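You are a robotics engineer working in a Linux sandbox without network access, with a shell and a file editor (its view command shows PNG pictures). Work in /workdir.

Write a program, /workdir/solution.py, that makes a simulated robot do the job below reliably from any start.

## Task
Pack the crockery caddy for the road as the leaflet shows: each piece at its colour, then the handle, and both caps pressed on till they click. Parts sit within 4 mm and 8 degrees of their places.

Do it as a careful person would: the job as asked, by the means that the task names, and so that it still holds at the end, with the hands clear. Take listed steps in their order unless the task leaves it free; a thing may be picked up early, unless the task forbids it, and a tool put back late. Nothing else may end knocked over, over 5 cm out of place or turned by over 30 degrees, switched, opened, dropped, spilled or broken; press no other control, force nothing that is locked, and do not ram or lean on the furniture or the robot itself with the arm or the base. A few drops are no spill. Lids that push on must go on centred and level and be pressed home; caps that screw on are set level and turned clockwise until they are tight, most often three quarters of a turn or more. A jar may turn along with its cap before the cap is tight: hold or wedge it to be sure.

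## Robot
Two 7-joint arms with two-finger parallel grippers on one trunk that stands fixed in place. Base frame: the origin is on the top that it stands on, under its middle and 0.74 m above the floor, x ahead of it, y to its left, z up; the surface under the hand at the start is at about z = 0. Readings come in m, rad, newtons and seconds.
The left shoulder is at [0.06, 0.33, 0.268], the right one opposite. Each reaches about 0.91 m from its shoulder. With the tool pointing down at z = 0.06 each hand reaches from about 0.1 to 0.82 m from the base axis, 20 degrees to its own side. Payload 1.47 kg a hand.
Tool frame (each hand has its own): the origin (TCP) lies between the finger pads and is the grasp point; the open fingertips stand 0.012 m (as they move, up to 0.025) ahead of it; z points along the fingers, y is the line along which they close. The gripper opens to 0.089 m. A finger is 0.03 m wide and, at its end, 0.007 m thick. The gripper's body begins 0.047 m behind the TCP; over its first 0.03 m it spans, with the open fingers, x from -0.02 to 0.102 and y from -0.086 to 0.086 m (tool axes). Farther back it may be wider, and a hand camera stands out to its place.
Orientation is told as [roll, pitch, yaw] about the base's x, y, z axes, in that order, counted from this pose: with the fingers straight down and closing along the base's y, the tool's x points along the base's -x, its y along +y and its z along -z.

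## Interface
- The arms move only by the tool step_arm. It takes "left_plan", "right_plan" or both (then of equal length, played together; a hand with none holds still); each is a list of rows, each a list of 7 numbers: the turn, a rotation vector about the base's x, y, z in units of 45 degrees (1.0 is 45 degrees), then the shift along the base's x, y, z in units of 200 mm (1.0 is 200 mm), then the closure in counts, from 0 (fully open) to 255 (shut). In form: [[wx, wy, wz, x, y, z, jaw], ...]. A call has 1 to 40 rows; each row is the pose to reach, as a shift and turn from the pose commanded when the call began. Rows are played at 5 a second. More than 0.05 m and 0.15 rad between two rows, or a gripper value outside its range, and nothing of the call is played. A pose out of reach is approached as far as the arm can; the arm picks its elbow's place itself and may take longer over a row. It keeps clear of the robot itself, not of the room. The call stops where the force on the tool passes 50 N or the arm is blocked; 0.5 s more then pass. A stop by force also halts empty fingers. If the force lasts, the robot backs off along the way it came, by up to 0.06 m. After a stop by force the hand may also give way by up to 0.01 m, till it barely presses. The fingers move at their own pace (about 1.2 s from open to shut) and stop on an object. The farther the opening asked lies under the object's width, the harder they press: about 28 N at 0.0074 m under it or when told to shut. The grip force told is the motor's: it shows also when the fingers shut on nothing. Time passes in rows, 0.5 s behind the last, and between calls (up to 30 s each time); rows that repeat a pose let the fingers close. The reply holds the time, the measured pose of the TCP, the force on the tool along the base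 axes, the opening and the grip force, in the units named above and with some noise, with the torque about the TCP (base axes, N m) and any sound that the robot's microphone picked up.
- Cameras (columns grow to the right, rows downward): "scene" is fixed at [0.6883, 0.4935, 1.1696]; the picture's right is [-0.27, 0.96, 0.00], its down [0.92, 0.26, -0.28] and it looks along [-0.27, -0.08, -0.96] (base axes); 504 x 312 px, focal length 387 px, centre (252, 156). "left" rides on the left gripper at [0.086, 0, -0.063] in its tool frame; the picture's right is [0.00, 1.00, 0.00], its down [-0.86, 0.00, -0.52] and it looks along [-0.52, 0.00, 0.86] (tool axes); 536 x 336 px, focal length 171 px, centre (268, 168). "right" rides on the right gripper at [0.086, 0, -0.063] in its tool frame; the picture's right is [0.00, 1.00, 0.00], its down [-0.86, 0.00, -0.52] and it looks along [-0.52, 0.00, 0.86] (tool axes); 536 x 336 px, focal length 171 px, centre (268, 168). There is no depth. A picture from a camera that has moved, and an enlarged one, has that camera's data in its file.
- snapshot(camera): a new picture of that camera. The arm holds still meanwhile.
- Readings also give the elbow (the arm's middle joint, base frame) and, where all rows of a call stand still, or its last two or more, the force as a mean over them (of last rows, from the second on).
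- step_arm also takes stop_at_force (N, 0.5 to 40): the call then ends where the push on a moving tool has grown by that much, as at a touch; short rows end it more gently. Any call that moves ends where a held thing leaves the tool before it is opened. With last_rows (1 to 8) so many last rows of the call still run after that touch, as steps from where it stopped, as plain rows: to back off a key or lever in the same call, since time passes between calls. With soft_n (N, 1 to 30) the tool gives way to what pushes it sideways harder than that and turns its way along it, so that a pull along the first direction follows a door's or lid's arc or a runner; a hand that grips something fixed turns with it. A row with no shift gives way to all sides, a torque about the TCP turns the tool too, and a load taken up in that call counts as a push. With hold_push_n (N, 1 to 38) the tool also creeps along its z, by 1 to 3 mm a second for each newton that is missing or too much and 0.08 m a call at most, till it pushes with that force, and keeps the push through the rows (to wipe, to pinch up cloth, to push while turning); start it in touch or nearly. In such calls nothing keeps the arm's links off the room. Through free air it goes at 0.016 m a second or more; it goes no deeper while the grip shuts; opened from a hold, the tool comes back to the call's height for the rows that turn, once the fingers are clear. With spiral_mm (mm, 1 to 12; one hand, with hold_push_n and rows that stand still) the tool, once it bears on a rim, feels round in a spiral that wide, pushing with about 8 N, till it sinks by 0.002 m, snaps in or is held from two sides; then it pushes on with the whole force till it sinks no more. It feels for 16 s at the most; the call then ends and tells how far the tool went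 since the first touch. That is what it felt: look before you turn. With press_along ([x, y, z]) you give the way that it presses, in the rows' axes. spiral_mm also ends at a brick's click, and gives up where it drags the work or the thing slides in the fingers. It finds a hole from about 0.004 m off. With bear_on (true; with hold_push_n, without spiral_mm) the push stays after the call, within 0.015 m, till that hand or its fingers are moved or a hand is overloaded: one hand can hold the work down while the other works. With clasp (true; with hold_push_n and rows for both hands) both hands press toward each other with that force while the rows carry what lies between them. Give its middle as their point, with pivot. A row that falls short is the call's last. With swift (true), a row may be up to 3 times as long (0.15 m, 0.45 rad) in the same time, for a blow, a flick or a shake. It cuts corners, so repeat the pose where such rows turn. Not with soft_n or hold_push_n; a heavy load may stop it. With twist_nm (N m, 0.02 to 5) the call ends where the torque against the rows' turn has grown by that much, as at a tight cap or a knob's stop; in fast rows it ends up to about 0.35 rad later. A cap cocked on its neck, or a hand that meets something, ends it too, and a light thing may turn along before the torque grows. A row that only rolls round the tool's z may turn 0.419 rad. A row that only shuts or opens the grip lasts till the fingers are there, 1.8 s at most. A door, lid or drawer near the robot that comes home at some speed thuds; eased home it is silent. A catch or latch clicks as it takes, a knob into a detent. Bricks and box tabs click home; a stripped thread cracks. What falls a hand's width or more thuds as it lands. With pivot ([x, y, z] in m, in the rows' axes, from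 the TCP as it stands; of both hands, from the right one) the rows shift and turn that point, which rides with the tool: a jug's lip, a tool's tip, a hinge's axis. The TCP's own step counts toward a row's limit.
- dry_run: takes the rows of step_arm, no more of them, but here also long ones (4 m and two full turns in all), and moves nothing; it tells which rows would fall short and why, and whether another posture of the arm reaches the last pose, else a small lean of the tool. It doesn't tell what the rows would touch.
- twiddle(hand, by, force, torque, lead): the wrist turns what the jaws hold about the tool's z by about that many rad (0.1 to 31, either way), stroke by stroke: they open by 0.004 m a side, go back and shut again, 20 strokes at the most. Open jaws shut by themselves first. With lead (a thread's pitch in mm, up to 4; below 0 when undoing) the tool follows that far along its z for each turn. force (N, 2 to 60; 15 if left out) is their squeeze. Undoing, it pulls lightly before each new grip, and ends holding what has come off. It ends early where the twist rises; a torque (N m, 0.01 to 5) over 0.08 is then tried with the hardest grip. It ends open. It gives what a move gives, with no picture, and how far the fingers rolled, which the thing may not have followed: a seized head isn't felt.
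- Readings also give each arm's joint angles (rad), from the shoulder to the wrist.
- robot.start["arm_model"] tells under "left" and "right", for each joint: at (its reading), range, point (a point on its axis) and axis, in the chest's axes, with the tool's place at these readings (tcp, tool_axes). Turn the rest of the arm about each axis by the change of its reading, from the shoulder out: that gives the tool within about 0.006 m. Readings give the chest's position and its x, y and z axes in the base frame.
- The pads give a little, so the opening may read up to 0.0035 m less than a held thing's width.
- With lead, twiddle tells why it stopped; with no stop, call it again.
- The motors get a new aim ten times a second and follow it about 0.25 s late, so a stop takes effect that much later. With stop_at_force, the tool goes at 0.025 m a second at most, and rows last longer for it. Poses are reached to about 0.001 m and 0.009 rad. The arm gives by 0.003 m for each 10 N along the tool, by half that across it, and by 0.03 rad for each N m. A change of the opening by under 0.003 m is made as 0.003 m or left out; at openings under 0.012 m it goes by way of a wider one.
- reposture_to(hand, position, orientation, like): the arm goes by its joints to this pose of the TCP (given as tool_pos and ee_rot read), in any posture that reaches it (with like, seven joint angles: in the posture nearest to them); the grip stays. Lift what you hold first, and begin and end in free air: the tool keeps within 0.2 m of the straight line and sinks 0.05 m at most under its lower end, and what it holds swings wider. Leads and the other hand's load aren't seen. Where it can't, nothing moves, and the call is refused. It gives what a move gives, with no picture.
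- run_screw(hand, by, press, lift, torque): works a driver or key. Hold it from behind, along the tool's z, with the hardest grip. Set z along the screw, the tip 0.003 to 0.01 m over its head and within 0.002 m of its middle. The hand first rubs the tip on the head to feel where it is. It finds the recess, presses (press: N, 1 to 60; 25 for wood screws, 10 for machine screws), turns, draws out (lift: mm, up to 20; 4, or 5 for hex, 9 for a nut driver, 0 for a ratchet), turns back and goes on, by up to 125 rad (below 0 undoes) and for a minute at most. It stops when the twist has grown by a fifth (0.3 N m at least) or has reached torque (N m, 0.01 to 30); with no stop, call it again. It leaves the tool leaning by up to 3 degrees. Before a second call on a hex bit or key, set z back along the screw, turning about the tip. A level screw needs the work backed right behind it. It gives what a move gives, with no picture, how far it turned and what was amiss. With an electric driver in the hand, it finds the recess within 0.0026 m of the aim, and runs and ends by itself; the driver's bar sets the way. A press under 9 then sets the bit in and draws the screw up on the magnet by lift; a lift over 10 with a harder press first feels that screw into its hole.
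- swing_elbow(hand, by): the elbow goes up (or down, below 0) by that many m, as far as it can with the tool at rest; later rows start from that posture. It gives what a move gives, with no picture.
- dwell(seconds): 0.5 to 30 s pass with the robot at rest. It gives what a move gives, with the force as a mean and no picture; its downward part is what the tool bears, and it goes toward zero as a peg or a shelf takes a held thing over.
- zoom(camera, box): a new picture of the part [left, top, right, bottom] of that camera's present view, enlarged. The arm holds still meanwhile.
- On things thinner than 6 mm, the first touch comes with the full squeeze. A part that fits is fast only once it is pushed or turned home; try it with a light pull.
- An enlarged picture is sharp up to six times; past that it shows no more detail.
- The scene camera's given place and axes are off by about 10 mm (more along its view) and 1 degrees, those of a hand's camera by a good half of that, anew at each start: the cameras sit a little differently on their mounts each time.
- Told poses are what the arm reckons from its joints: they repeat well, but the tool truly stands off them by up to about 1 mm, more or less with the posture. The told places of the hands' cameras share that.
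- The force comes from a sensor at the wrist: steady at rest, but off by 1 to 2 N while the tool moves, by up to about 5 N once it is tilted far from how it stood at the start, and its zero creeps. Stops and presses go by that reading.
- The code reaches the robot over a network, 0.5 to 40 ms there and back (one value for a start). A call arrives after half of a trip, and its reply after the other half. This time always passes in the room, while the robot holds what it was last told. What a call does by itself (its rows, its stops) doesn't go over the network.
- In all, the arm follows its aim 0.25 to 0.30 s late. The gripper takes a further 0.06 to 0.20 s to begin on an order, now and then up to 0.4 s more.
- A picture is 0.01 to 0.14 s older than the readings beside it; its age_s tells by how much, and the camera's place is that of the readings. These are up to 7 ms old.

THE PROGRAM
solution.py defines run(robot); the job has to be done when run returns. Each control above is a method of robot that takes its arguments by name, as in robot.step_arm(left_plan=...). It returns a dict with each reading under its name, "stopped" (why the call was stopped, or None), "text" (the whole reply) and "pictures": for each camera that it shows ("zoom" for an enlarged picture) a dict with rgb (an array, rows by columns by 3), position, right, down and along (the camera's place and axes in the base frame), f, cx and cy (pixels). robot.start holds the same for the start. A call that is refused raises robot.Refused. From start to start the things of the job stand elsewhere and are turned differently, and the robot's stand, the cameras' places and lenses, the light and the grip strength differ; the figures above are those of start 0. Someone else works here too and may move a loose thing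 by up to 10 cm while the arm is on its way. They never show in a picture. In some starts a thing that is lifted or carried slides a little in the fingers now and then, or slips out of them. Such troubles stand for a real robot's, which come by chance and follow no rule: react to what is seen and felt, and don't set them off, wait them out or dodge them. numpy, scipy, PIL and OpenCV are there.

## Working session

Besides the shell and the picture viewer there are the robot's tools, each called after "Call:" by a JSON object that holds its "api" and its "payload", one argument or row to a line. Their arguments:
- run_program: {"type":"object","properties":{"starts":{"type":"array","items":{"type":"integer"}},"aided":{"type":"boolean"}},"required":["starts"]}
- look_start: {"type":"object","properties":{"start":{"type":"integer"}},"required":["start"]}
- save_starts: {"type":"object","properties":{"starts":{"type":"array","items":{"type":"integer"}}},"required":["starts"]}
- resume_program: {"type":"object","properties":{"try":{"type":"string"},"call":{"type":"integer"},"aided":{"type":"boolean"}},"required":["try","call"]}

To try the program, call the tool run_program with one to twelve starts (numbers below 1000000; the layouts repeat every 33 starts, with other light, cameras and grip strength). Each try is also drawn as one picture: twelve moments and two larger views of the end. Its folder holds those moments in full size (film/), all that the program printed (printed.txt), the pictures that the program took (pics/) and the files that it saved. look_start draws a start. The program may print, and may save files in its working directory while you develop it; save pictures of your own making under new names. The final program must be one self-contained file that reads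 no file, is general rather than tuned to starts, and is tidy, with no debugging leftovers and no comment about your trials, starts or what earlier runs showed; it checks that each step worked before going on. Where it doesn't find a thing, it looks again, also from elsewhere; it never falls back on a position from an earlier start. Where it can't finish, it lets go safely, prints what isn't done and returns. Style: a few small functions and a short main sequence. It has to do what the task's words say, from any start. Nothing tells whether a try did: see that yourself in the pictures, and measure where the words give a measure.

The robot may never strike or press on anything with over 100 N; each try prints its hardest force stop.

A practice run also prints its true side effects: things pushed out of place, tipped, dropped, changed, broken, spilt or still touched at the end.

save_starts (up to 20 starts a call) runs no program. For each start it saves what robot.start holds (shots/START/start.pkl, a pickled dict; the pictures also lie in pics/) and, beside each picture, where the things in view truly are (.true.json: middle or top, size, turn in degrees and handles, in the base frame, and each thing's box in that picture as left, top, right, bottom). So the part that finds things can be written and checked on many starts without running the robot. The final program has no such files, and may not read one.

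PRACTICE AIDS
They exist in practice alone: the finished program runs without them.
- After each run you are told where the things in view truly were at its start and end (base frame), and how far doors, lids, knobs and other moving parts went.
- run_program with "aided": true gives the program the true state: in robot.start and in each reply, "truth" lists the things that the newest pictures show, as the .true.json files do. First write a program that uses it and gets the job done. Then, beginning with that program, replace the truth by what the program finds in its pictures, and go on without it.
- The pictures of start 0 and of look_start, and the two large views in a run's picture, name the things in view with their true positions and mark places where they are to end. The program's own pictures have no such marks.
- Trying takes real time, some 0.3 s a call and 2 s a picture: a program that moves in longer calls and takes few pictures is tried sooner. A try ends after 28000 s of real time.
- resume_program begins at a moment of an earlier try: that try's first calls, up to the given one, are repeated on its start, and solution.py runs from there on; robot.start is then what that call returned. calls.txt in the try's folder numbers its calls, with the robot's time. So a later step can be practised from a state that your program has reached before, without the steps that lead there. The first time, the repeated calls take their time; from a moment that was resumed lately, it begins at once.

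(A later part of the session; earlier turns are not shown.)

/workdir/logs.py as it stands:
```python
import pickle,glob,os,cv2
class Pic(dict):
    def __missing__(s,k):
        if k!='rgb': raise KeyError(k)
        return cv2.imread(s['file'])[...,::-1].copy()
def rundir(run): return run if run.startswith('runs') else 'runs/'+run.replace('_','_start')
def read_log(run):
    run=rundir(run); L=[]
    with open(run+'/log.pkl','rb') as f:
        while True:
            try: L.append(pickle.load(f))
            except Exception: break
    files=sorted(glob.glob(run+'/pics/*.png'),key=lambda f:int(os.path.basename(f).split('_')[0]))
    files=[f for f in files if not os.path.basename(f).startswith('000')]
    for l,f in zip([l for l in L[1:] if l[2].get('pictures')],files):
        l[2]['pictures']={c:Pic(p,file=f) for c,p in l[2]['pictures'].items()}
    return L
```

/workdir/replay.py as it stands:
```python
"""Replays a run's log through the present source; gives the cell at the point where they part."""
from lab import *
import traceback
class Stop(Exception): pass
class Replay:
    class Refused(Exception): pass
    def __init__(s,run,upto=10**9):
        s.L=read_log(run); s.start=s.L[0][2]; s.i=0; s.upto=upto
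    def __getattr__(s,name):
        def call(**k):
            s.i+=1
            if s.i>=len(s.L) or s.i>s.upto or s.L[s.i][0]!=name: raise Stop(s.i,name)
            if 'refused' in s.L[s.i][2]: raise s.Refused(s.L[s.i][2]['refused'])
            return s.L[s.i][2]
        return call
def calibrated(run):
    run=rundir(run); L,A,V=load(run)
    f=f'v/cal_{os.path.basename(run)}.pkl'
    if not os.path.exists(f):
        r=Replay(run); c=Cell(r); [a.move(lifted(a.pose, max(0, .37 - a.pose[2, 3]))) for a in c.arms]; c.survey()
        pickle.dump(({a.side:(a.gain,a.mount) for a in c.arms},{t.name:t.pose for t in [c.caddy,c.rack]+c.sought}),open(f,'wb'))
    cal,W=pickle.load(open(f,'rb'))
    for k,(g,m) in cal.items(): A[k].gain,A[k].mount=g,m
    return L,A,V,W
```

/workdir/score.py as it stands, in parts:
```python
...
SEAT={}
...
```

```bash
cd /workdir; export OMP_NUM_THREADS=1; ls runs | tail -12; python score.py 018; python slides.py 018; ls runs/018_start16; cat slides.py track.py score.py
```

```text
017_start19
017_start2
017_start3
017_start6
018_start10
018_start15
018_start16
018_start19
018_start5
018_start6
018_start7
018_start8
  5 (-1.1 -2.1|2.4 l0) (0.9 -2.1|2.3 l0) (-0.1 -1.1|1.1 l0) (-1.0 -2.1|2.3 l0) others max 1.4 spoon tilt [0, 0, 0, 0]
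  6 (-0.4 -2.2|2.3 l0) (0.6 -2.2|2.3 l0) (-0.4 -1.2|1.3 l-1) (-2.4 -2.2|3.3 l0) others max 1.6 spoon tilt [0, 0, 0, 0]
  7 (-0.4 -2.5|2.5 l0) (0.6 -2.5|2.6 l0) (-1.5 -2.5|3.0 l0) (1.4 -2.5|2.9 l0) others max 1.6 spoon tilt [0, 0, 0, 0]
  8 (-1.9 -2.6|3.3 l1) (0.9 -2.6|2.8 l1) (-2.2 -1.6|2.8 l1) (-0.4 -2.6|2.7 l2) others max 1.8 spoon tilt [0, 0, 0, 0]
 10 (-2.2 -2.3|3.2 l0) (1.7 -2.3|2.9 l1) (-0.4 -0.3|0.5 l-1) (1.6 -2.3|2.8 l0) others max 1.3 spoon tilt [0, 0, 0, 0]
 15 (290.4 50.3|294.7 l-1) (256.1 0.3|256.1 l-1) (412.1 156.3|440.7 l90) (192.5 -100.8|217.3 l0) others max 635.6 spoon tilt [0, 0, 0, 0]
 16 (-47.1 0.3|47.1 l0) (-55.8 -0.8|55.8 l0) (-64.5 -1.8|64.6 l0) (-76.1 -3.7|76.2 l0) others max 716.0 spoon tilt [0, 0, 0, 90]
 19 (0.4 -2.1|2.2 l0) (0.4 -2.1|2.2 l0) (1.4 -2.1|2.6 l0) (1.4 -2.1|2.6 l0) others max 1.3 spoon tilt [0, 0, 0, 0]
018_start15 gplate OUT t6 h219
018_start16 gplate OUT t3 h149; rc cup OUT t5 h260; rspoon -3 t14 h70; gspoon -4 t3 h230
018_start19 gplate OUT t2 h30; bc cup OUT t16 h77; bspoon -4 t3 h225
018_start7 bplate -4 t13 h68
018_start8 yspoon -3 t4 h230; bspoon -4 t18 h70
Counter({'plate': 39, 'cup': 28, 'egg': 28, 'spoon': 28})
calls.txt
film
film.png
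log.pkl
notes.txt
pics
printed.txt
solution.py
import sys,glob,numpy as np,collections
from logs import *
N=collections.Counter()
for d in sorted(sum([glob.glob(f'runs/{a}_start*') for a in sys.argv[1:]],[])):
    if not glob.glob(d+'/log.pkl'): continue
    L=read_log(d); held=None; out=[]
    for i,l in enumerate(L):
        r=l[2]
        if 'clock' not in r or l[0] not in('step_arm','reposture_to'): continue
        s='left' if 'left_plan' in l[1] else 'right' if 'right_plan' in l[1] else l[1]['hand']
        p=np.array(r[s+'_tool_pos']); T={t['name']:np.array(t['centre']) for t in r.get('truth',[])}
        holding=r[s+'_gripper_force']>10 and r[s+'_width']>.0015
        if held is None and holding:
            n=min(T,key=lambda k:np.linalg.norm(T[k][:2]-p[:2])) if T else None
            if n and np.linalg.norm(T[n][:2]-p[:2])<.025 and p[2]-T[n][2]<.11: held=n; dz=T[n][2]-p[2]; N[n.split()[-1] if 'egg' not in n else 'egg']+=1; t0=r['clock']; z0=p[2]
            else: held='?'
        elif held and not holding:
            if 'left the' in str(r['stopped']): out.append(f'{held[0]}{held[-5:]} OUT t{r["clock"]-t0:.0f} h{(p[2]-z0)*1000:.0f}')
            held=None
        elif held and held in T and l[0]=='step_arm':
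            now=T[held][2]-p[2]
            if now<dz-.0025: out.append(f'{held[0]}{held[-5:]} {(now-dz)*1000:.0f} t{r["clock"]-t0:.0f} h{(p[2]-z0)*1000:.0f}')
            if abs(now-dz)>.0025: dz=now
    if out: print(d[5:],'; '.join(out))
print(N)
import sys,numpy as np
from logs import *
L=read_log(sys.argv[1]); name=sys.argv[2]; last=None
for i,l in list(enumerate(L))[int(sys.argv[3]):int(sys.argv[4])]:
    r=l[2]
    if 'clock' not in r or 'refused' in r: continue
    t=[t for t in r.get('truth',[]) if t['name']==name]
    s=sys.argv[5] if len(sys.argv)>5 else 'left'
    print(i,l[0][:4],len(l[1].get(s+'_plan',[])),r['clock'],r[s+'_tool_pos'],np.round(r[s+'_ee_rot'],2),'w',r[s+'_width'],r[s+'_gripper_force'],*[(x['centre'],x.get('tilt')) for x in t],r.get('heard') or '',str(r['stopped'] or '')[:60])
"""Final offsets (mm) of the coloured things from the middles of their slots, with the caddy fitted to the cups, egg cups and spoons."""
import sys,glob,numpy as np
from logs import *
C=("red","yellow","green","blue"); LANE={c:(k-1.5)*.036 for k,c in enumerate(C)}
SEAT={}
for c,p in dict(red=(-.049,-.125),blue=(-.049,.125),yellow=(.025,-.125),green=(.025,.125)).items(): SEAT[c+' picnic cup']=p
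for c,p in dict(red=(.155,-.125),yellow=(.097,-.125),green=(.097,.125),blue=(.155,.125)).items(): SEAT[c+' egg cup']=p
for c in C: SEAT[c+' picnic spoon']=(.11,LANE[c]); SEAT[c+' picnic plate']=(0,LANE[c])
def measure(T):
    n=[k for k in SEAT if 'plate' not in k and k in T]; P=np.array([complex(*T[k][:2]) for k in n]); Q=np.array([complex(*SEAT[k]) for k in n])
    r=((P-P.mean())*(Q-Q.mean()).conj()).sum(); r/=abs(r)
    return {k:((complex(*T[k][:2])-P.mean())/r+Q.mean()-complex(*SEAT[k]))*1000 for k in SEAT if k in T}
if __name__=='__main__':
  for d in sorted(glob.glob(f'runs/{sys.argv[1]}_start*'),key=lambda d:int(d.split('start')[1])):
    T={};tilt={}
    for l in read_log(d):
        for t in l[2].get('truth',[]): T[t['name']]=t['centre']; tilt[t['name']]=t.get('tilt',0)
    if not T: continue
    o=measure(T)
    print(d.split('start')[1].rjust(3),' '.join('(%.1f %.1f|%.1f l%d)'%(o[k].real,o[k].imag,abs(o[k]),90-tilt[k]) for k in o if 'plate' in k),'others max %.1f'%max(abs(v) for k,v in o.items() if 'plate' not in k),'spoon tilt',[tilt[k] for k in o if 'spoon' in k])
```

```bash
cd /workdir; cat runs/018_start16/printed.txt; grep -v -e 'hold' -e '  there' -e ease -e ' down' -e bias -e caddy -e width runs/018_start16/notes.txt | head -90; echo; cat runs/018_start15/printed.txt;  grep -v -e 'hold' -e '  there' -e ease -e ' down' -e bias -e caddy -e width runs/018_start15/notes.txt | head -60
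```

```text
green plate: it slipped out of the fingers
red cup: it slipped out of the fingers
a step could not be finished
not done: blue spoon, salt pot, handle, right cap, left cap
real s 2463 cpu s 459 MB 361
  87 red plate 2.328 left tilt -19.479
 116 yellow plate 1.864 left tilt -19.476
 146 green plate 1.266 left tilt -19.478
 162 TROUBLE green plate it slipped out of the fingers
 245   search green plate [0.283 -0.003 0.088] 0.631
 245 green plate 1.268 left tilt -19.462
 274 blue plate 3.218 left tilt -19.480
 328   seated red plate [-1.6 -0.9 -0.4] [0.403 0.605 -0.097] 0.339 0.882
 328   seated yellow plate [-0.4 -1.4 -0.3] [0.150 -0.782 0.307] 0.506 0.801
 328   seated green plate [0.3 -1.4 -0.3] [0.058 0.691 0.131] 0.538 0.864
 328   seated blue plate [-1.2 -1.5 -0.4] [0.033 -0.756 0.171] 0.440 0.904
 328 red cup 2.788 left tilt -38.961
 346 TROUBLE red cup it slipped out of the fingers
 428   search red cup [0.558 0.719 0.026] 0.522
 428   search blue spoon [0.392 0.351 -0.001] 0.257
 428 blue cup 3.309 left tilt 48.701
 460 yellow cup 1.494 left tilt -29.221
 490 green cup 3.378 left tilt -29.221
 521 ASIDE red cup [0.282 0.700] 7.073
 521 red cup 1.263 left tilt 2.918
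 551 red cup 7.073 left tilt 38.335
 611   seated red plate [-1.7 -0.9 -0.6] [0.462 -0.197 0.034] 0.312 0.714
 611   seated yellow plate [-0.6 -1.5 -0.4] [-0.098 -0.823 0.542] 0.536 0.770
 611   seated green plate [0.3 -1.4 -0.5] [0.083 0.463 0.158] 0.521 0.814
 611   seated blue plate [-1.3 -1.5 -0.4] [0.0 -1.5 0.2] 0.339 0.814
 611 red egg cup 3.071 left tilt -9.740
 641 yellow egg cup 4.049 left tilt -19.481
 671 green egg cup 3.882 left tilt -19.481
 700 blue egg cup 2.246 left tilt -0.000
 754   seated red plate [-0.827 -0.476 -0.077] [0.739 0.192 -0.151] 0.443 0.738
 754   seated yellow plate [-0.4 -2.6 -0.2] [-0.8 -0.7 1.0] 0.480 0.697
 754   seated green plate [0.5 -1.4 -0.6] [0.1 1.0 0.4] 0.518 0.752
 754   seated blue plate [-0.9 -1.5 -0.3] [-0.001 -0.428 -0.062] 0.459 0.790
 754 red spoon 0.827 left tilt -9.740
 783 yellow spoon 2.304 left tilt -9.740
 813 green spoon 2.202 left tilt -9.740
 926   search blue spoon [0.398 0.350 -0.000] 0.286
1007   search blue spoon [0.418 0.436 -0.001] 0.178
1090   search blue spoon [0.397 0.350 0.001] 0.252
1171   search blue spoon [0.412 0.408 -0.002] 0.186
1254   search blue spoon [0.398 0.350 -0.002] 0.269

green plate: it slipped out of the fingers
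a step could not be finished
not done: green plate, red cup, blue cup, yellow cup, green cup, red egg cup, yellow egg cup, green egg cup, blue egg cup, red spoon, yellow spoon, green spoon, blue spoon, salt pot, handle, right cap, left cap
real s 1113 cpu s 161 MB 362
  86 red plate 2.173 left tilt -19.480
 116 yellow plate 1.556 left tilt -19.478
 146 green plate 1.142 left tilt -19.481
 163 TROUBLE green plate it slipped out of the fingers
 247   search green plate [0.319 0.595 0.092] 0.085
 247   search yellow egg cup [0.274 0.217 -0.000] 0.169
 247 blue plate 2.587 left tilt -19.481
 359   search green plate [0.368 0.041 0.085] 0.082
 359   search yellow egg cup [0.267 0.233 0.016] 0.308
 442   search green plate [0.262 0.617 0.090] 0.130
 442   search yellow egg cup [0.274 0.235 0.016] 0.344
 523   search green plate [0.366 0.040 0.085] 0.088
 523   search yellow egg cup [0.252 0.223 0.016] 0.296
 606   search green plate [0.320 0.599 0.090] 0.080
 606   search yellow egg cup [0.277 0.213 0.000] 0.169
```

View /workdir/runs/018_start16/film.png

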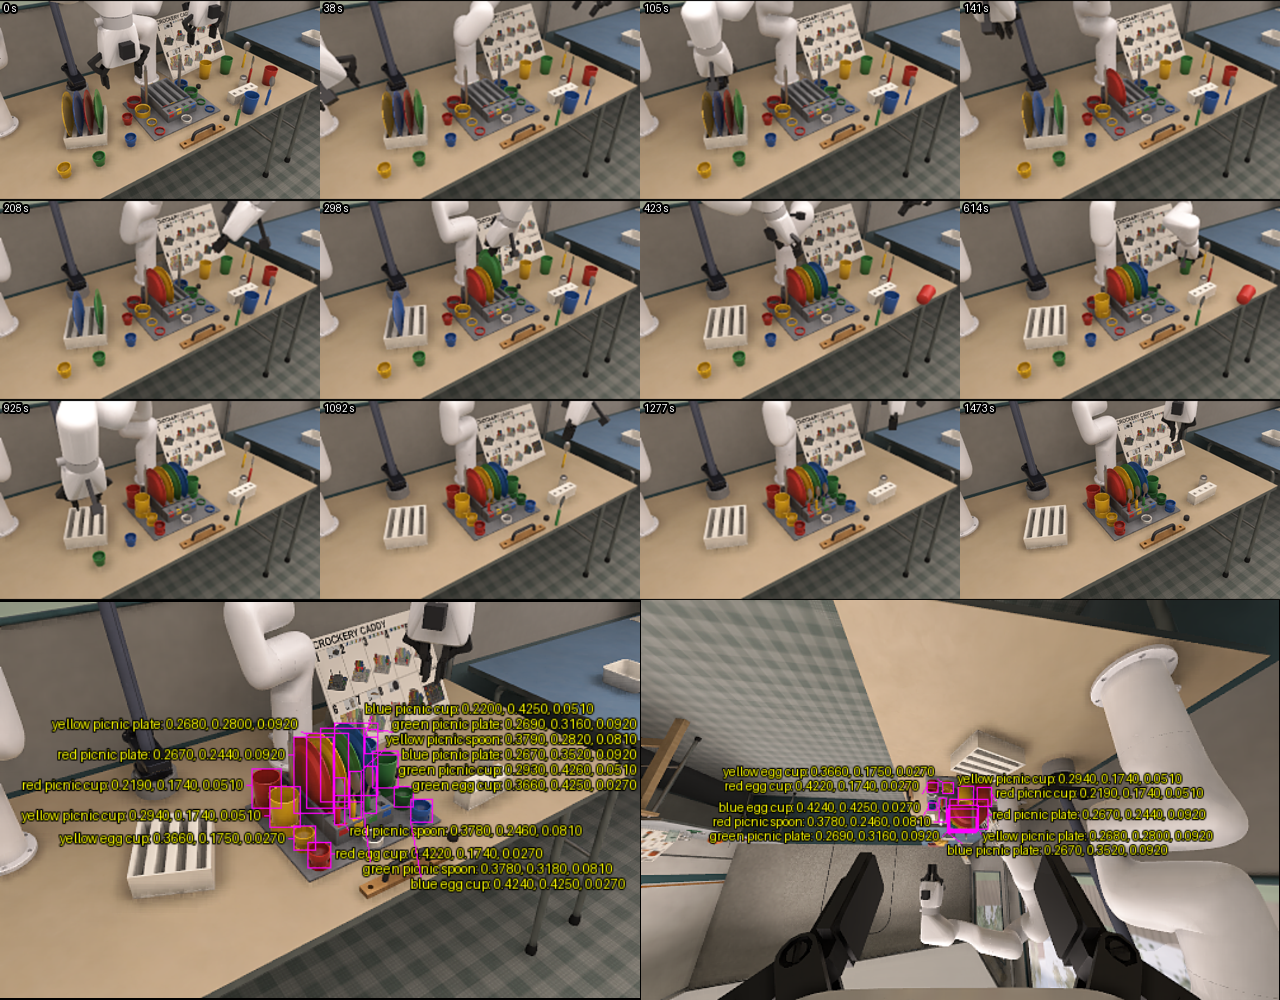

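```bash
cd /workdir; export OMP_NUM_THREADS=1; python track.py 018_16 "red picnic cup" 334 352; python track.py 018_16 "blue picnic spoon" 344 350 | cut -c1-200; python track.py 018_15 "green picnic plate" 155 166; python track.py 018_16 "green picnic plate" 155 164;  python track.py 018_19 "blue picnic cup" 1 2
```

```text
336 step 5 391.3 [0.4124, 0.8079, 0.1286] [-0.   -0.68  2.79] w 0.08 0.1 ([0.413, 0.807, 0.043], 0)  
339 step 2 392.4 [0.413, 0.8087, 0.1214] [-0.   -0.68  2.76] w 0.08 0.0 ([0.413, 0.807, 0.043], 0)  
340 step 2 394.9 [0.4129, 0.8081, 0.0782] [ 0.   -0.68  2.75] w 0.08 0.1 ([0.413, 0.807, 0.043], 0)  
341 step 3 396.8 [0.4129, 0.808, 0.0782] [ 0.   -0.68  2.74] w 0.058 26.4 ([0.413, 0.807, 0.043], 0)  
344 step 5 398.5 [0.4129, 0.8081, 0.108] [ 0.   -0.68  2.74] w 0.058 27.6 ([0.413, 0.807, 0.072], 0)  
345 step 6 400.4 [0.413, 0.8075, 0.3083] [ 0.   -0.68  2.74] w 0.058 27.1 ([0.413, 0.807, 0.272], 0)  
346 repo 0 402.0 [0.5192, 0.6038, 0.3378] [-0.   -0.66  2.43] w 0.0076 1.6 ([0.485, 0.735, 0.028], 87) thud, thud stopped (left hand): the held thing left the tool; the comma
347 step 3 403.1 [0.5107, 0.6183, 0.3348] [-0.   -0.66  2.45] w 0.0 20.2 ([0.536, 0.755, 0.028], 87) thud, thud, thud, thud 
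348 repo 0 404.9 [0.4317, 0.675, 0.3262] [-0.02 -0.47 -2.67] w 0.0 20.3 ([0.545, 0.758, 0.028], 87)  
349 repo 0 406.6 [0.3597, 0.7201, 0.3602] [-0.  -0.6 -1.7] w 0.0 19.8 ([0.545, 0.758, 0.028], 87)  
350 repo 0 408.9 [0.3603, 0.7201, 0.3601] [-0.  -0.6 -1.7] w 0.0 20.4 ([0.545, 0.758, 0.028], 87)  
351 repo 0 410.3 [0.36, 0.7202, 0.3601] [-0.  -0.6 -1.7] w 0.0 20.2 ([0.545, 0.758, 0.028], 87)  
344 step 5 398.5 [0.4129, 0.8081, 0.108] [ 0.   -0.68  2.74] w 0.058 27.6 ([0.523, 0.661, 0.073], 0)  
345 step 6 400.4 [0.413, 0.8075, 0.3083] [ 0.   -0.68  2.74] w 0.058 27.1 ([0.523, 0.661, 0.073], 0)  
346 repo 0 402.0 [0.5192, 0.6038, 0.3378] [-0.   -0.66  2.43] w 0.0076 1.6 ([0.631, 0.52, -0.672], 120) thud, thud stopped (left hand): the held thing left the tool; the comma
347 step 3 403.1 [0.5107, 0.6183, 0.3348] [-0.   -0.66  2.45] w 0.0 20.2 ([1.046, -0.087, -0.734], 90) thud, thud, thud, thud 
348 repo 0 404.9 [0.4317, 0.675, 0.3262] [-0.02 -0.47 -2.67] w 0.0 20.3 ([1.046, -0.087, -0.734], 90)  
349 repo 0 406.6 [0.3597, 0.7201, 0.3602] [-0.  -0.6 -1.7] w 0.0 19.8 ([1.046, -0.087, -0.734], 90)  
156 step 2 191.8 [0.207, 0.048, 0.2278] [-0.01 -0.35 -2.74] w 0.0201 0.0 ([0.202, 0.047, 0.089], 86)  
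157 step 2 194.2 [0.2066, 0.0483, 0.1858] [-0.01 -0.34 -2.74] w 0.0201 0.0 ([0.202, 0.047, 0.089], 86)  
158 step 3 195.8 [0.2066, 0.0483, 0.1858] [-0.01 -0.34 -2.74] w 0.0031 26.0 ([0.202, 0.047, 0.089], 86)  
161 step 5 197.4 [0.2069, 0.0481, 0.2167] [-0.01 -0.34 -2.74] w 0.0031 25.4 ([0.202, 0.046, 0.119], 86)  
162 step 6 199.2 [0.2058, 0.0485, 0.4115] [-0.01 -0.34 -2.74] w 0.0031 25.8 ([0.201, 0.047, 0.314], 86)  
163 repo 0 201.3 [0.2883, 0.1835, 0.4052] [-0.01 -0.35 -2.96] w 0.0 22.2 ([0.395, 0.071, 0.024], 15) thud stopped (left hand): the held thing left the tool; the comma
164 step 3 202.5 [0.2882, 0.1834, 0.4052] [-0.01 -0.35 -2.96] w 0.0 22.7 ([0.382, 0.062, 0.007], 0) thud 
165 repo 0 204.3 [0.4505, 0.4028, 0.426] [-0.   -0.48 -2.32] w 0.0 22.5 ([0.382, 0.062, 0.007], 0)  
156 step 2 198.5 [0.2885, -0.0053, 0.2278] [-0.01 -0.34  2.75] w 0.02 0.1 ([0.282, -0.003, 0.089], 86)  
157 step 2 200.9 [0.2887, -0.0054, 0.1864] [-0.01 -0.34  2.75] w 0.02 0.0 ([0.282, -0.003, 0.089], 86)  
158 step 3 202.5 [0.2887, -0.0053, 0.1864] [-0.01 -0.34  2.74] w 0.0032 25.0 ([0.283, -0.003, 0.089], 86)  
161 step 5 204.1 [0.2891, -0.0058, 0.217] [-0.01 -0.34  2.75] w 0.0032 26.2 ([0.283, -0.003, 0.119], 86)  
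162 step 6 205.3 [0.288, -0.0051, 0.335] [-0.01 -0.34  2.74] w 0.0 22.9 ([0.282, -0.002, 0.089], 87)  stopped in row 4 (left hand): the held thing left the tool; 
163 step 3 206.5 [0.288, -0.0052, 0.3351] [-0.01 -0.34  2.74] w 0.0 22.9 ([0.282, -0.002, 0.089], 87)  
1 step 0 1.4 [0.0686, 0.7302, 0.3552] [0. 0. 0.] w 0.0887 0.0 ([0.211, 0.806, 0.043], 0)  
```

```bash
cd /workdir; export OMP_NUM_THREADS=1; python slides.py 007 008 009 010 011 012 013 014 015 016 017 018 | grep -e OUT -e Counter | sed 's/; [a-z ]* -[0-9]* t[0-9]* h[-0-9]*//g' | cut -c1-220
```

```text
013_start15 rc cup -7 t4 h230; bc cup OUT t9 h155; yc cup OUT t3 h230
013_start16 gc cup OUT t3 h200
013_start3 rplate -3 t12 h69; bplate OUT t2 h30
017_start19 bplate OUT t3 h199; gplate OUT t2 h30
017_start6 bplate OUT t2 h30; ?? OUT t68 h92; ?? OUT t156 h102
018_start15 gplate OUT t6 h219
018_start16 gplate OUT t3 h149; rc cup OUT t5 h260
018_start19 gplate OUT t2 h30; bc cup OUT t16 h77
Counter({'plate': 182, 'cup': 151, 'spoon': 146, 'egg': 141, 'pot': 4, 'handle': 1})
```

```bash
cd /workdir; for s in 8 10; do cat runs/018_start$s/printed.txt; grep -v -e 'hold' -e '  there' -e ease -e ' down' -e bias -e '  caddy' -e width -e push runs/018_start$s/notes.txt | head -48; echo; done
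```

```text
yellow plate: it does not sit right
blue plate: it does not sit right
yellow plate: a plate is not where it was
green plate: it does not sit right
not done: nothing
real s 2470 cpu s 282 MB 361
  84 red plate 2.138 left tilt -19.486
 113 yellow plate 1.601 left tilt -19.479
 141 green plate 1.118 left tilt -19.480
 169 blue plate 3.024 left tilt -19.479
 222   seated red plate [-1.6 -0.7 -0.7] [0.385 0.374 -0.205] 0.367 0.894
 222   seated yellow plate [0.5 -3.6 -0.5] [3.2 1.2 0.4] 0.145 0.813
 222 MISPLACED yellow plate
 222   seated green plate [1.5 -2.5 -0.5] [1.8 -1.3 0.1] 0.141 0.818
 222   seated blue plate [1.2 -4.7 -5.8] [-5.0 0.2 -0.1] 0.148 0.291
 222 MISPLACED blue plate
 222 yellow plate 3.643 left tilt -28.126
 228   doubt blue plate 0.089 0.674 [-0.5 2.2 2.0]
 228 TROUBLE yellow plate a plate is not where it was
 313 yellow plate 3.876 left tilt -28.126
 342 blue plate 7.794 left tilt -19.465
 395   seated red plate [-1.5 -1.0 -0.9] [0.745 0.574 -0.198] 0.315 0.894
 395   seated yellow plate [1.4 -1.6 -0.5] [0.3 -1.8 0.3] 0.179 0.754
 395   seated green plate [1.7 -3.9 -0.6] [3.7 -1.8 0.3] 0.101 0.835
 395 MISPLACED green plate
 395   seated blue plate [0.0 -2.5 -0.2] [1.3 0.2 0.2] 0.217 0.870
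 395 green plate 3.950 left tilt -25.170
 448   seated red plate [-1.5 -1.0 -0.8] [0.895 -0.066 -0.201] 0.282 0.890
 448   seated yellow plate [1.4 -1.8 -0.4] [0.4 -2.6 0.4] 0.183 0.768
 448   seated green plate [-1.9 -1.7 -0.6] [0.4 1.2 0.1] 0.334 0.823
 448   seated blue plate [0.0 -2.5 0.0] [1.3 -0.6 0.1] 0.195 0.867
 448 red cup 2.142 left tilt -29.221
 480 blue cup 9.739 left tilt -19.481
 511 yellow cup 3.485 left tilt -29.221
 542 green cup 3.262 left tilt -29.221
 595   seated red plate [-1.4 -0.9 -0.6] [1.1 -0.3 -0.1] 0.266 0.675
 595   seated yellow plate [1.1 -2.8 -0.8] [-0.2 -0.3 1.1] 0.289 0.728
 595   seated green plate [-1.9 -1.6 -0.6] [0.486 0.676 0.249] 0.226 0.776
 595   seated blue plate [0.2 -2.3 0.3] [1.3 -0.3 0.2] 0.242 0.802
 595 red egg cup 1.629 left tilt 0.000
 624 yellow egg cup 4.185 left tilt -19.481
 656 green egg cup 4.030 left tilt -19.481
 686 blue egg cup 2.010 left tilt 0.000
 740   seated red plate [-1.1 -1.1 -0.4] [1.1 -0.8 -0.1] 0.280 0.718
 740   seated yellow plate [1.1 -3.2 -0.4] [-0.2 0.6 1.3] 0.271 0.665
 740   seated green plate [-1.8 -1.3 -0.6] [0.954 0.039 0.315] 0.289 0.725
 740   seated blue plate [0.3 -2.6 0.5] [1.6 -0.2 0.2] 0.300 0.756
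 740 red spoon 0.879 left tilt -19.481
 770 yellow spoon 2.270 left tilt -9.740
 799 green spoon 2.184 left tilt -9.740
 841   tap [0.900 0.000 0.000] [381.0 317.9 175.6] [-0.100 0.300 -0.800]
 846 blue spoon 2.110 left tilt -9.740
 902   seated red plate [-1.6 -0.7 -0.8] [0.753 -0.324 -0.327] 0.320 0.834
 902   seated yellow plate [1.0 -1.8 -0.2] [0.325 0.047 0.409] 0.209 0.733

yellow plate: it does not sit right
blue plate: it does not sit right
not done: nothing
real s 2196 cpu s 256 MB 362
  85 red plate 2.144 left tilt -19.479
 115 yellow plate 1.616 left tilt -19.479
 145 green plate 1.142 left tilt -19.480
 173 blue plate 3.096 left tilt -19.480
 227   seated red plate [-2.6 -1.2 -0.8] [-0.078 -0.862 0.136] 0.423 0.879
 227   seated yellow plate [-3.9 -0.6 -0.4] [0.503 0.844 -0.170] 0.278 0.838
 227 MISPLACED yellow plate
 227   seated green plate [-0.513 0.371 -0.406] [-1.1 -1.6 -0.1] 0.517 0.812
 227   seated blue plate [-2.6 -1.8 -0.6] [0.122 0.982 0.153] 0.259 0.827
 227 MISPLACED blue plate
 227 yellow plate 3.240 left tilt -27.808
 256 blue plate 6.077 left tilt -27.938
 308   seated red plate [-2.7 -1.1 -1.1] [0.031 -0.419 0.050] 0.430 0.906
 308   seated yellow plate [1.5 -1.2 -0.8] [1.1 -0.0 -0.1] 0.183 0.868
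 308   seated green plate [-0.477 0.620 -0.708] [-1.0 -1.5 -0.3] 0.528 0.850
 308   seated blue plate [1.3 -2.0 -0.9] [0.238 0.695 0.186] 0.236 0.822
 308 red cup 2.502 left tilt -29.221
 340 blue cup 4.790 left tilt 38.961
 376 yellow cup 2.703 left tilt -29.221
 386   doubt yellow cup 0.049 0.859 [57.1 59.0 0.0]
 388 yellow cup 2.700 left tilt -29.221
 417 green cup 3.343 left tilt -29.221
 470   seated red plate [-2.1 -0.8 -0.8] [0.180 0.177 0.091] 0.350 0.807
 470   seated yellow plate [1.8 -1.2 -0.6] [1.2 0.5 -0.1] 0.144 0.720
 470   seated green plate [-0.268 -0.085 -0.743] [-1.6 0.2 0.2] 0.438 0.768
 470   seated blue plate [1.4 -2.0 -1.0] [0.231 0.449 0.145] 0.246 0.801
 470 red egg cup 1.610 left tilt 0.000
 501 yellow egg cup 4.018 left tilt -19.481
 530 green egg cup 4.520 left tilt -9.740
 560 blue egg cup 2.507 left tilt 0.000
 613   seated red plate [-2.0 -0.8 -0.6] [0.309 -0.183 0.036] 0.381 0.775
 613   seated yellow plate [1.6 -2.2 -0.2] [0.507 -0.004 0.253] 0.248 0.692
 613   seated green plate [-0.347 -0.574 -0.441] [-1.9 0.6 0.4] 0.462 0.702
 613   seated blue plate [1.5 -2.0 -0.6] [0.359 -0.638 0.185] 0.213 0.739
 613 red spoon 1.264 left tilt 9.740
 645 yellow spoon 2.592 left tilt -29.221
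 680 green spoon 2.183 left tilt -9.740
 710 blue spoon 2.021 left tilt -9.740
 763   seated red plate [-2.6 -0.8 -0.8] [0.198 -0.568 -0.046] 0.362 0.868
 763   seated yellow plate [1.4 -1.9 -0.3] [0.776 -0.709 0.302] 0.222 0.817
 763   seated green plate [-0.579 0.241 -0.448] [-1.2 -0.4 0.0] 0.530 0.798
 763   seated blue plate [1.2 -1.8 -0.5] [0.207 0.211 0.272] 0.266 0.786
 763 salt pot 5.472 left tilt -29.221
 809   seated red plate [-2.6 -1.7 -1.1] [-0.499 -0.463 0.161] 0.360 0.784
 809   seated yellow plate [1.3 -2.2 -0.6] [0.353 0.541 0.237] 0.281 0.686
 809   seated green plate [-0.532 -0.738 -0.527] [-1.9 -0.1 0.4] 0.416 0.651
 809   seated blue plate [1.3 -2.0 -0.9] [0.456 0.534 0.347] 0.209 0.732
 809 handle 1.672 left tilt 29.221
```

```bash
cd /workdir; cat plates.py logs.py; sed -n 1,60p runs/018_start10/notes.txt | grep -v '  there [a-z]* [ecs]' | cut -c1-150
```

```text
from holds import *
from replay import calibrated
for run in sys.argv[1:]:
    run=rundir(run); L=read_log(run)
    f=f'v/cal_{os.path.basename(run)}.pkl'
    if not os.path.exists(f):
        import contextlib,io
        with contextlib.redirect_stdout(io.StringIO()): calibrated(run)
    W=pickle.load(open(f,'rb'))[1]; C=W['caddy']; cy=yaw(C)
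    notes=[(int(l.split()[0]),l[5:].split(' left tilt')[0].split(' right tilt')[0][:-6]) for l in open(run+'/notes.txt') if ' tilt ' in l]
    print(run,'caddy yaw %.1f'%cy)
    for c in COLOURS:
        out=[];last=None
        for i,l in enumerate(L):
            if l[0]!='snapshot': continue
            t=[x for x in l[2]['truth'] if x['name']==c+' picnic plate']
            if not t: continue
            t=t[0]; p=apply(inv(C),np.array([t['centre']]))[0]*1000; p[1]-=LANES[c]*1000
            if p[2]>95 or abs(p[1])>12: last=None; continue
            now=np.array([p[0],p[1],90-t['tilt']])
            s='x%.0f y%.0f l%d'%tuple(now)
            if last is None or abs(now-last).max()>1.2: out.append('%d(%s) %s'%(i,[n for k,n in notes if k<=i][-1],s)); last=now
        print('  ',c[:3],' | '.join(out[:6]),'| end',s)
import pickle,glob,os,cv2
class Pic(dict):
    def __missing__(s,k):
        if k!='rgb': raise KeyError(k)
        return cv2.imread(s['file'])[...,::-1].copy()
def rundir(run): return run if run.startswith('runs') else 'runs/'+run.replace('_','_start')
def read_log(run):
    run=rundir(run); L=[]
    with open(run+'/log.pkl','rb') as f:
        while True:
            try: L.append(pickle.load(f))
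            except Exception: break
    files=sorted(glob.glob(run+'/pics/*.png'),key=lambda f:int(os.path.basename(f).split('_')[0]))
    files=[f for f in files if not os.path.basename(f).startswith('000')]
    for l,f in zip([l for l in L[1:] if l[2].get('pictures')],files):
        l[2]['pictures']={c:Pic(p,file=f) for c,p in l[2]['pictures'].items()}
    return L
  85 red plate 2.144 left tilt -19.479
  94   there red plate [-0.025 0.182 0.011] 0.730
  97   width 3.100 3.000 [0.200 0.100 -0.200]
  99   bias [-2.2 1.0 0.3] [-0.2 1.2 0.0] 0.693
 109   caddy [-0.277 0.498 0.310] 0.793
 112   down [-0.6 -0.1 -1.1] [-0.100 0.300 -0.300]
 115 yellow plate 1.616 left tilt -19.479
 124   there yellow plate [0.055 -0.386 0.025] 0.594
 127   width 3.100 3.000 [-0.100 0.000 -0.300]
 129   bias [-2.9 0.8 0.5] [-0.2 1.1 0.0] 0.698
 139   caddy [-0.183 -0.174 -0.000] 0.798
 142   down [0.228 -0.116 -0.352] [-0.300 0.300 0.200]
 145 green plate 1.142 left tilt -19.480
 153   there green plate [-0.065 0.474 0.045] 0.592
 156   width 3.100 3.000 [-0.300 0.100 -0.100]
 158   bias [-1.4 1.0 0.2] [-0.1 1.1 0.0] 0.665
 167   caddy [0.053 0.250 0.007] 0.799
 170   down [0.6 -0.3 1.1] [-0.500 0.500 0.200]
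 173 blue plate 3.096 left tilt -19.480
 182   there blue plate [0.002 -0.021 0.043] 0.625
 185   width 3.100 3.000 [-0.100 0.400 -0.200]
 187   bias [-1.9 0.5 0.2] [-0.097 0.729 0.005] 0.682
 197   caddy [-0.194 0.079 -0.092] 0.818
 200   down [0.4 0.1 1.9] [-0.200 0.400 0.500]
 227   there caddy [0.683 -0.646 -0.003] 0.820
 227   seated red plate [-2.6 -1.2 -0.8] [-0.078 -0.862 0.136] 0.423 0.879
 227   seated yellow plate [-3.9 -0.6 -0.4] [0.503 0.844 -0.170] 0.278 0.838
 227 MISPLACED yellow plate
 227   seated green plate [-0.513 0.371 -0.406] [-1.1 -1.6 -0.1] 0.517 0.812
 227   seated blue plate [-2.6 -1.8 -0.6] [0.122 0.982 0.153] 0.259 0.827
 227 MISPLACED blue plate
 227 yellow plate 3.240 left tilt -27.808
 236   there yellow plate [-0.001 0.076 -0.004] 0.746
 239   width 3.100 3.000 [0.000 -0.100 0.100]
 241   bias [-1.0 0.5 0.4] [-0.000 0.459 -0.019] 0.752
 250   caddy [-0.620 0.340 0.137] 0.834
 253   down [0.821 0.321 -0.594] [-0.2 0.4 2.9]
 256 blue plate 6.077 left tilt -27.938
 264   there blue plate [-0.002 0.647 -0.044] 0.693
 267   width 3.100 3.000 [0.100 -0.100 0.100]
 269   bias [-0.8 1.0 -0.2] [-0.0 1.0 -0.0] 0.698
 278   caddy [0.033 0.178 -0.100] 0.844
 281   down [0.9 0.3 1.3] [-0.400 0.000 0.400]
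 308   there caddy [0.597 -0.253 -0.005] 0.814
 308   seated red plate [-2.7 -1.1 -1.1] [0.031 -0.419 0.050] 0.430 0.906
 308   seated yellow plate [1.5 -1.2 -0.8] [1.1 -0.0 -0.1] 0.183 0.868
 308   seated green plate [-0.477 0.620 -0.708] [-1.0 -1.5 -0.3] 0.528 0.850
 308   seated blue plate [1.3 -2.0 -0.9] [0.238 0.695 0.186] 0.236 0.822
 308 red cup 2.502 left tilt -29.221
 320   width 58.900 60.000 [0.100 -0.100 0.400]
 322   bias [0.379 0.411 0.907] [-0.001 0.408 -0.001] 0.826
 334   hold [0.112 0.013 -0.288] 0.000 [0.546 0.582] [0.564 0.617] 
 334   hold [0.203 -0.221 -0.217] 0.518 [0.546 0.582] [0.585 0.619] 
 334   caddy [-0.343 0.432 0.588] 0.791
 337   down [0.023 -0.332 0.206] [0.300 -0.800 0.000]
 340 blue cup 4.790 left tilt 38.961
 354   width 59.200 60.000 [0.000 0.000 -0.100]
 356   bias [0.8 0.9 -1.4] [0.5 1.0 -0.0] 0.933
```

```bash
cd /workdir; cat > t14.py <<'E'
import sys,glob,numpy as np
from logs import *
from score import *
rows=[]
for d in sorted(sum([glob.glob(f'runs/{a}_start*') for a in sys.argv[1:]],[])):
    L=read_log(d); T={}
    for l in L:
        for t in l[2].get('truth',[]): T[t['name']]=t['centre']
    if not T: continue
    n=[k for k in SEAT if 'plate' not in k and k in T]; P=np.array([complex(*T[k][:2]) for k in n]); Q=np.array([complex(*SEAT[k]) for k in n])
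    r=((P-P.mean())*(Q-Q.mean()).conj()).sum(); r/=abs(r)
    loc=lambda p:((complex(*p[:2])-P.mean())/r+Q.mean())
    if max(abs(loc(T[k])-complex(*SEAT[k])) for k in n)>.004: continue
    held=None; out=[]
    for i,l in enumerate(L):
        q=l[2]
        if l[0]!='step_arm' or 'clock' not in q: continue
        s='left' if 'left_plan' in l[1] else 'right'
        p=np.array(q[s+'_tool_pos']); t={t['name']:t for t in q['truth'] if 'plate' in t['name']}
        hold=q[s+'_gripper_force']>10 and .002<q[s+'_width']<.0045
        if hold and not held:
            held=min(t,key=lambda k:np.linalg.norm(np.array(t[k]['centre'])[:2]-p[:2])); 
            from scipy.spatial.transform import Rotation as R
            M=R.from_euler('xyz',q[s+'_ee_rot']).as_matrix()@np.diag([-1,1,-1]); ax=np.cross(M[:,1],[0,0,1]); ax/=np.linalg.norm(ax)
            g=(np.array(t[held]['centre'])-p)@ax*1000; zg=t[held]['centre'][2]; tl=np.degrees(np.arcsin(M[2,0]))
        if hold: last=t.get(held); lp=p; Ml=R.from_euler('xyz',q[s+'_ee_rot']).as_matrix()@np.diag([-1,1,-1])
        if held and not hold:
            if p[2]<.2 and last:
                later=[x for m in L[i+1:i+12] for x in m[2].get('truth',[]) if x['name']==held]
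                ax=np.cross(Ml[:,1],[0,0,1]); ax/=np.linalg.norm(ax); sg=np.sign((complex(*ax[:2])/r).real)
                g2=(np.array(last['centre'])-lp)@ax*1000
                a=loc(last['centre']).real*1000; b=loc(later[-1]['centre']).real*1000
                out.append('%s t%.0f g%.1f>%.1f tcp%.1f pre%.1f post%.1f'%(held[0],tl,g*sg,g2*sg,loc(lp).real*1000,a,b)); rows.append((tl,g*sg,g2*sg,loc(lp).real*1000,a,b))
            held=None
    print(d[5:].replace('start',''),' | '.join(out))
R_=np.array(rows); print(R_[:,4:].mean(0),R_[:,4:].std(0),(R_[:,5]-R_[:,4]).std())
E
OMP_NUM_THREADS=1 python t14.py 017 018
```

```text
017_1 r t-19 g-6.7>-18.0 tcp18.3 pre0.3 post0.3 | y t-19 g-6.4>-18.7 tcp18.1 pre-0.6 post-0.6 | g t-20 g-5.9>-18.7 tcp18.2 pre-0.5 post-0.5 | b t-20 g-6.0>-17.9 tcp18.4 pre0.5 post-0.5
017_15 r t-19 g-5.6>-18.2 tcp18.7 pre0.5 post0.5 | y t-20 g-5.4>-17.1 tcp19.6 pre2.6 post3.6 | g t-19 g-5.3>-17.9 tcp19.4 pre1.6 post1.6 | b t-20 g-5.3>-18.6 tcp19.1 pre0.6 post0.6 | y t-25 g-15.9>-19.0 tcp18.6 pre-0.4 post-2.4
017_16 r t-19 g-6.8>-19.3 tcp18.9 pre-0.3 post-0.3 | y t-20 g-7.1>-18.3 tcp20.0 pre1.7 post2.7 | g t-20 g-7.0>-16.8 tcp18.6 pre1.8 post3.8 | b t-20 g-6.7>-19.2 tcp18.9 pre-0.2 post-0.2 | y t-27 g-16.6>-17.7 tcp18.3 pre0.7 post-0.3 | g t-24 g-13.4>-18.2 tcp19.0 pre0.8 post-3.2 | g t-28 g-18.2>-16.7 tcp18.5 pre1.8 post3.8 | g t-24 g-14.0>-17.1 tcp19.8 pre2.8 post0.8
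017_18 r t-19 g-5.4>-18.2 tcp16.8 pre-1.4 post-1.4 | y t-20 g-5.2>-18.4 tcp17.0 pre-1.4 post-1.4 | g t-19 g-5.9>-18.5 tcp18.1 pre-0.4 post-0.4 | b t-19 g-4.4>-17.6 tcp17.2 pre-0.4 post-0.4
017_2 r t-19 g-6.2>-18.7 tcp18.3 pre-0.3 post-0.3 | y t-20 g-6.0>-17.8 tcp18.4 pre0.6 post0.6 | g t-19 g-5.7>-18.9 tcp18.5 pre-0.4 post-0.4 | b t-19 g-5.6>-18.5 tcp18.0 pre-0.5 post-0.5 | r t-26 g-16.1>-17.7 tcp18.3 pre0.7 post-0.3
017_3 r t-19 g-5.6>-17.7 tcp17.5 pre-0.2 post-0.2 | y t-19 g-5.2>-17.9 tcp17.7 pre-0.2 post0.8 | g t-19 g-5.4>-17.9 tcp17.6 pre-0.3 post-0.3 | b t-19 g-4.6>-17.3 tcp16.0 pre-1.3 post-1.3
017_6 r t-20 g-5.3>-17.5 tcp17.5 pre0.0 post0.0 | y t-20 g-4.6>-17.3 tcp18.3 pre1.0 post1.0 | g t-19 g-4.9>-17.1 tcp17.0 pre-0.0 post1.0 | b t-19 g-5.9>-17.5 tcp17.5 pre-0.0 post1.0
018_10 r t-20 g-6.4>-19.7 tcp17.4 pre-2.2 post-2.2 | y t-20 g-7.5>-22.1 tcp17.7 pre-4.3 post-4.3 | g t-20 g-5.5>-18.1 tcp17.7 pre-0.4 post-0.4 | b t-19 g-6.3>-19.6 tcp17.0 pre-2.4 post-2.4 | y t-28 g-19.4>-18.1 tcp17.8 pre-0.3 post1.7 | b t-28 g-18.9>-18.1 tcp17.6 pre-0.4 post0.6
018_19 r t-20 g-5.4>-17.5 tcp17.8 pre0.4 post0.4 | y t-20 g-4.4>-17.5 tcp17.9 pre0.4 post0.4 | g t-19 g-4.0>-17.7 tcp17.0 pre-0.6 post0.4 | b t-19 g-3.9>-15.6 tcp17.0 pre1.4 post1.4
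018_5 r t-19 g-6.4>-18.9 tcp17.7 pre-1.1 post-1.1 | y t-20 g-6.1>-18.6 tcp18.4 pre-0.1 post-0.1 | g t-20 g-5.2>-17.6 tcp17.4 pre-0.1 post-1.1 | b t-19 g-6.4>-19.3 tcp17.3 pre-2.0 post-1.0
018_6 r t-20 g-4.6>-16.9 tcp15.5 pre-1.4 post-0.4 | y t-20 g-5.0>-17.4 tcp16.9 pre-0.4 post0.6 | g t-19 g-4.7>-17.5 tcp17.1 pre-0.4 post-0.4 | b t-19 g-5.8>-18.2 tcp15.7 pre-2.4 post-2.4
018_7 r t-20 g-5.8>-18.1 tcp17.6 pre-0.4 post-0.4 | y t-19 g-5.4>-17.9 tcp17.4 pre-0.5 post-0.4 | g t-19 g-5.9>-18.5 tcp17.9 pre-0.5 post-1.5 | b t-19 g-5.2>-17.6 tcp17.9 pre0.4 post1.4
018_8 r t-19 g-5.7>-19.6 tcp18.5 pre-0.9 post-0.9 | y t-19 g-6.0>-18.2 tcp19.0 pre0.9 post0.9 | g t-19 g-3.3>-16.3 tcp17.9 pre1.7 post1.8 | b t-19 g-5.5>-18.5 tcp19.0 pre0.6 post0.6 | y t-28 g-20.5>-19.0 tcp18.9 pre-0.1 post1.9 | b t-19 g-6.5>-19.6 tcp19.1 pre-0.4 post-0.4 | g t-25 g-14.9>-19.1 tcp18.8 pre-0.2 post-2.2
[-0.11014287 -0.04480145] [1.19051541 1.51402701] 0.9739418251539478
```

```bash
cd /workdir; export OMP_NUM_THREADS=1; python track.py 018_10 "yellow picnic plate" 1 146 | awk '{print $1,$2,$(NF-3),$(NF-2),$(NF-1),$NF}' | uniq -f2 | head -30; cat t8.py replay.py | head -70
```

```text
1 step ([0.255, -0.098, 0.089], 86)
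127 step ([0.255, -0.098, 0.089], 87)
130 step ([0.255, -0.098, 0.118], 87)
131 step ([0.256, -0.097, 0.314], 87)
132 repo ([0.311, 0.084, 0.361], 87)
133 repo ([0.265, 0.232, 0.315], 92)
137 step ([0.265, 0.231, 0.161], 91)
141 step ([0.265, 0.232, 0.161], 91)
142 step on the tool changed
143 step ([0.264, 0.23, 0.092], 90)
# survey replays with the present source: compare with the truth
from replay import *
def note(*a): pass
import lab; lab.note=lambda *a:None
for run in sys.argv[1:]:
    r=Replay(rundir(run)); c=Cell(r); t0=time.process_time()
    try:
        [a.move(lifted(a.pose, max(0, .37 - a.pose[2, 3]))) for a in c.arms]; c.survey()
    except Stop as e: print(run,'parted',e); continue
    print(run,r.i,round(time.process_time()-t0),[t.name for t in c.sought if t.pose is None or t.pose[2,2]<.9],flush=True)
    pickle.dump(({a.side:(a.gain,a.mount) for a in c.arms},{t.name:t.pose for t in [c.caddy,c.rack]+c.sought}),open(f'v/cal_{os.path.basename(rundir(run))}.pkl','wb'))
"""Replays a run's log through the present source; gives the cell at the point where they part."""
from lab import *
import traceback
class Stop(Exception): pass
class Replay:
    class Refused(Exception): pass
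    def __init__(s,run,upto=10**9):
        s.L=read_log(run); s.start=s.L[0][2]; s.i=0; s.upto=upto
    def __getattr__(s,name):
        def call(**k):
            s.i+=1
            if s.i>=len(s.L) or s.i>s.upto or s.L[s.i][0]!=name: raise Stop(s.i,name)
            if 'refused' in s.L[s.i][2]: raise s.Refused(s.L[s.i][2]['refused'])
            return s.L[s.i][2]
        return call
def calibrated(run):
    run=rundir(run); L,A,V=load(run)
    f=f'v/cal_{os.path.basename(run)}.pkl'
    if not os.path.exists(f):
        r=Replay(run); c=Cell(r); [a.move(lifted(a.pose, max(0, .37 - a.pose[2, 3]))) for a in c.arms]; c.survey()
        pickle.dump(({a.side:(a.gain,a.mount) for a in c.arms},{t.name:t.pose for t in [c.caddy,c.rack]+c.sought}),open(f,'wb'))
    cal,W=pickle.load(open(f,'rb'))
    for k,(g,m) in cal.items(): A[k].gain,A[k].mount=g,m
    return L,A,V,W
```

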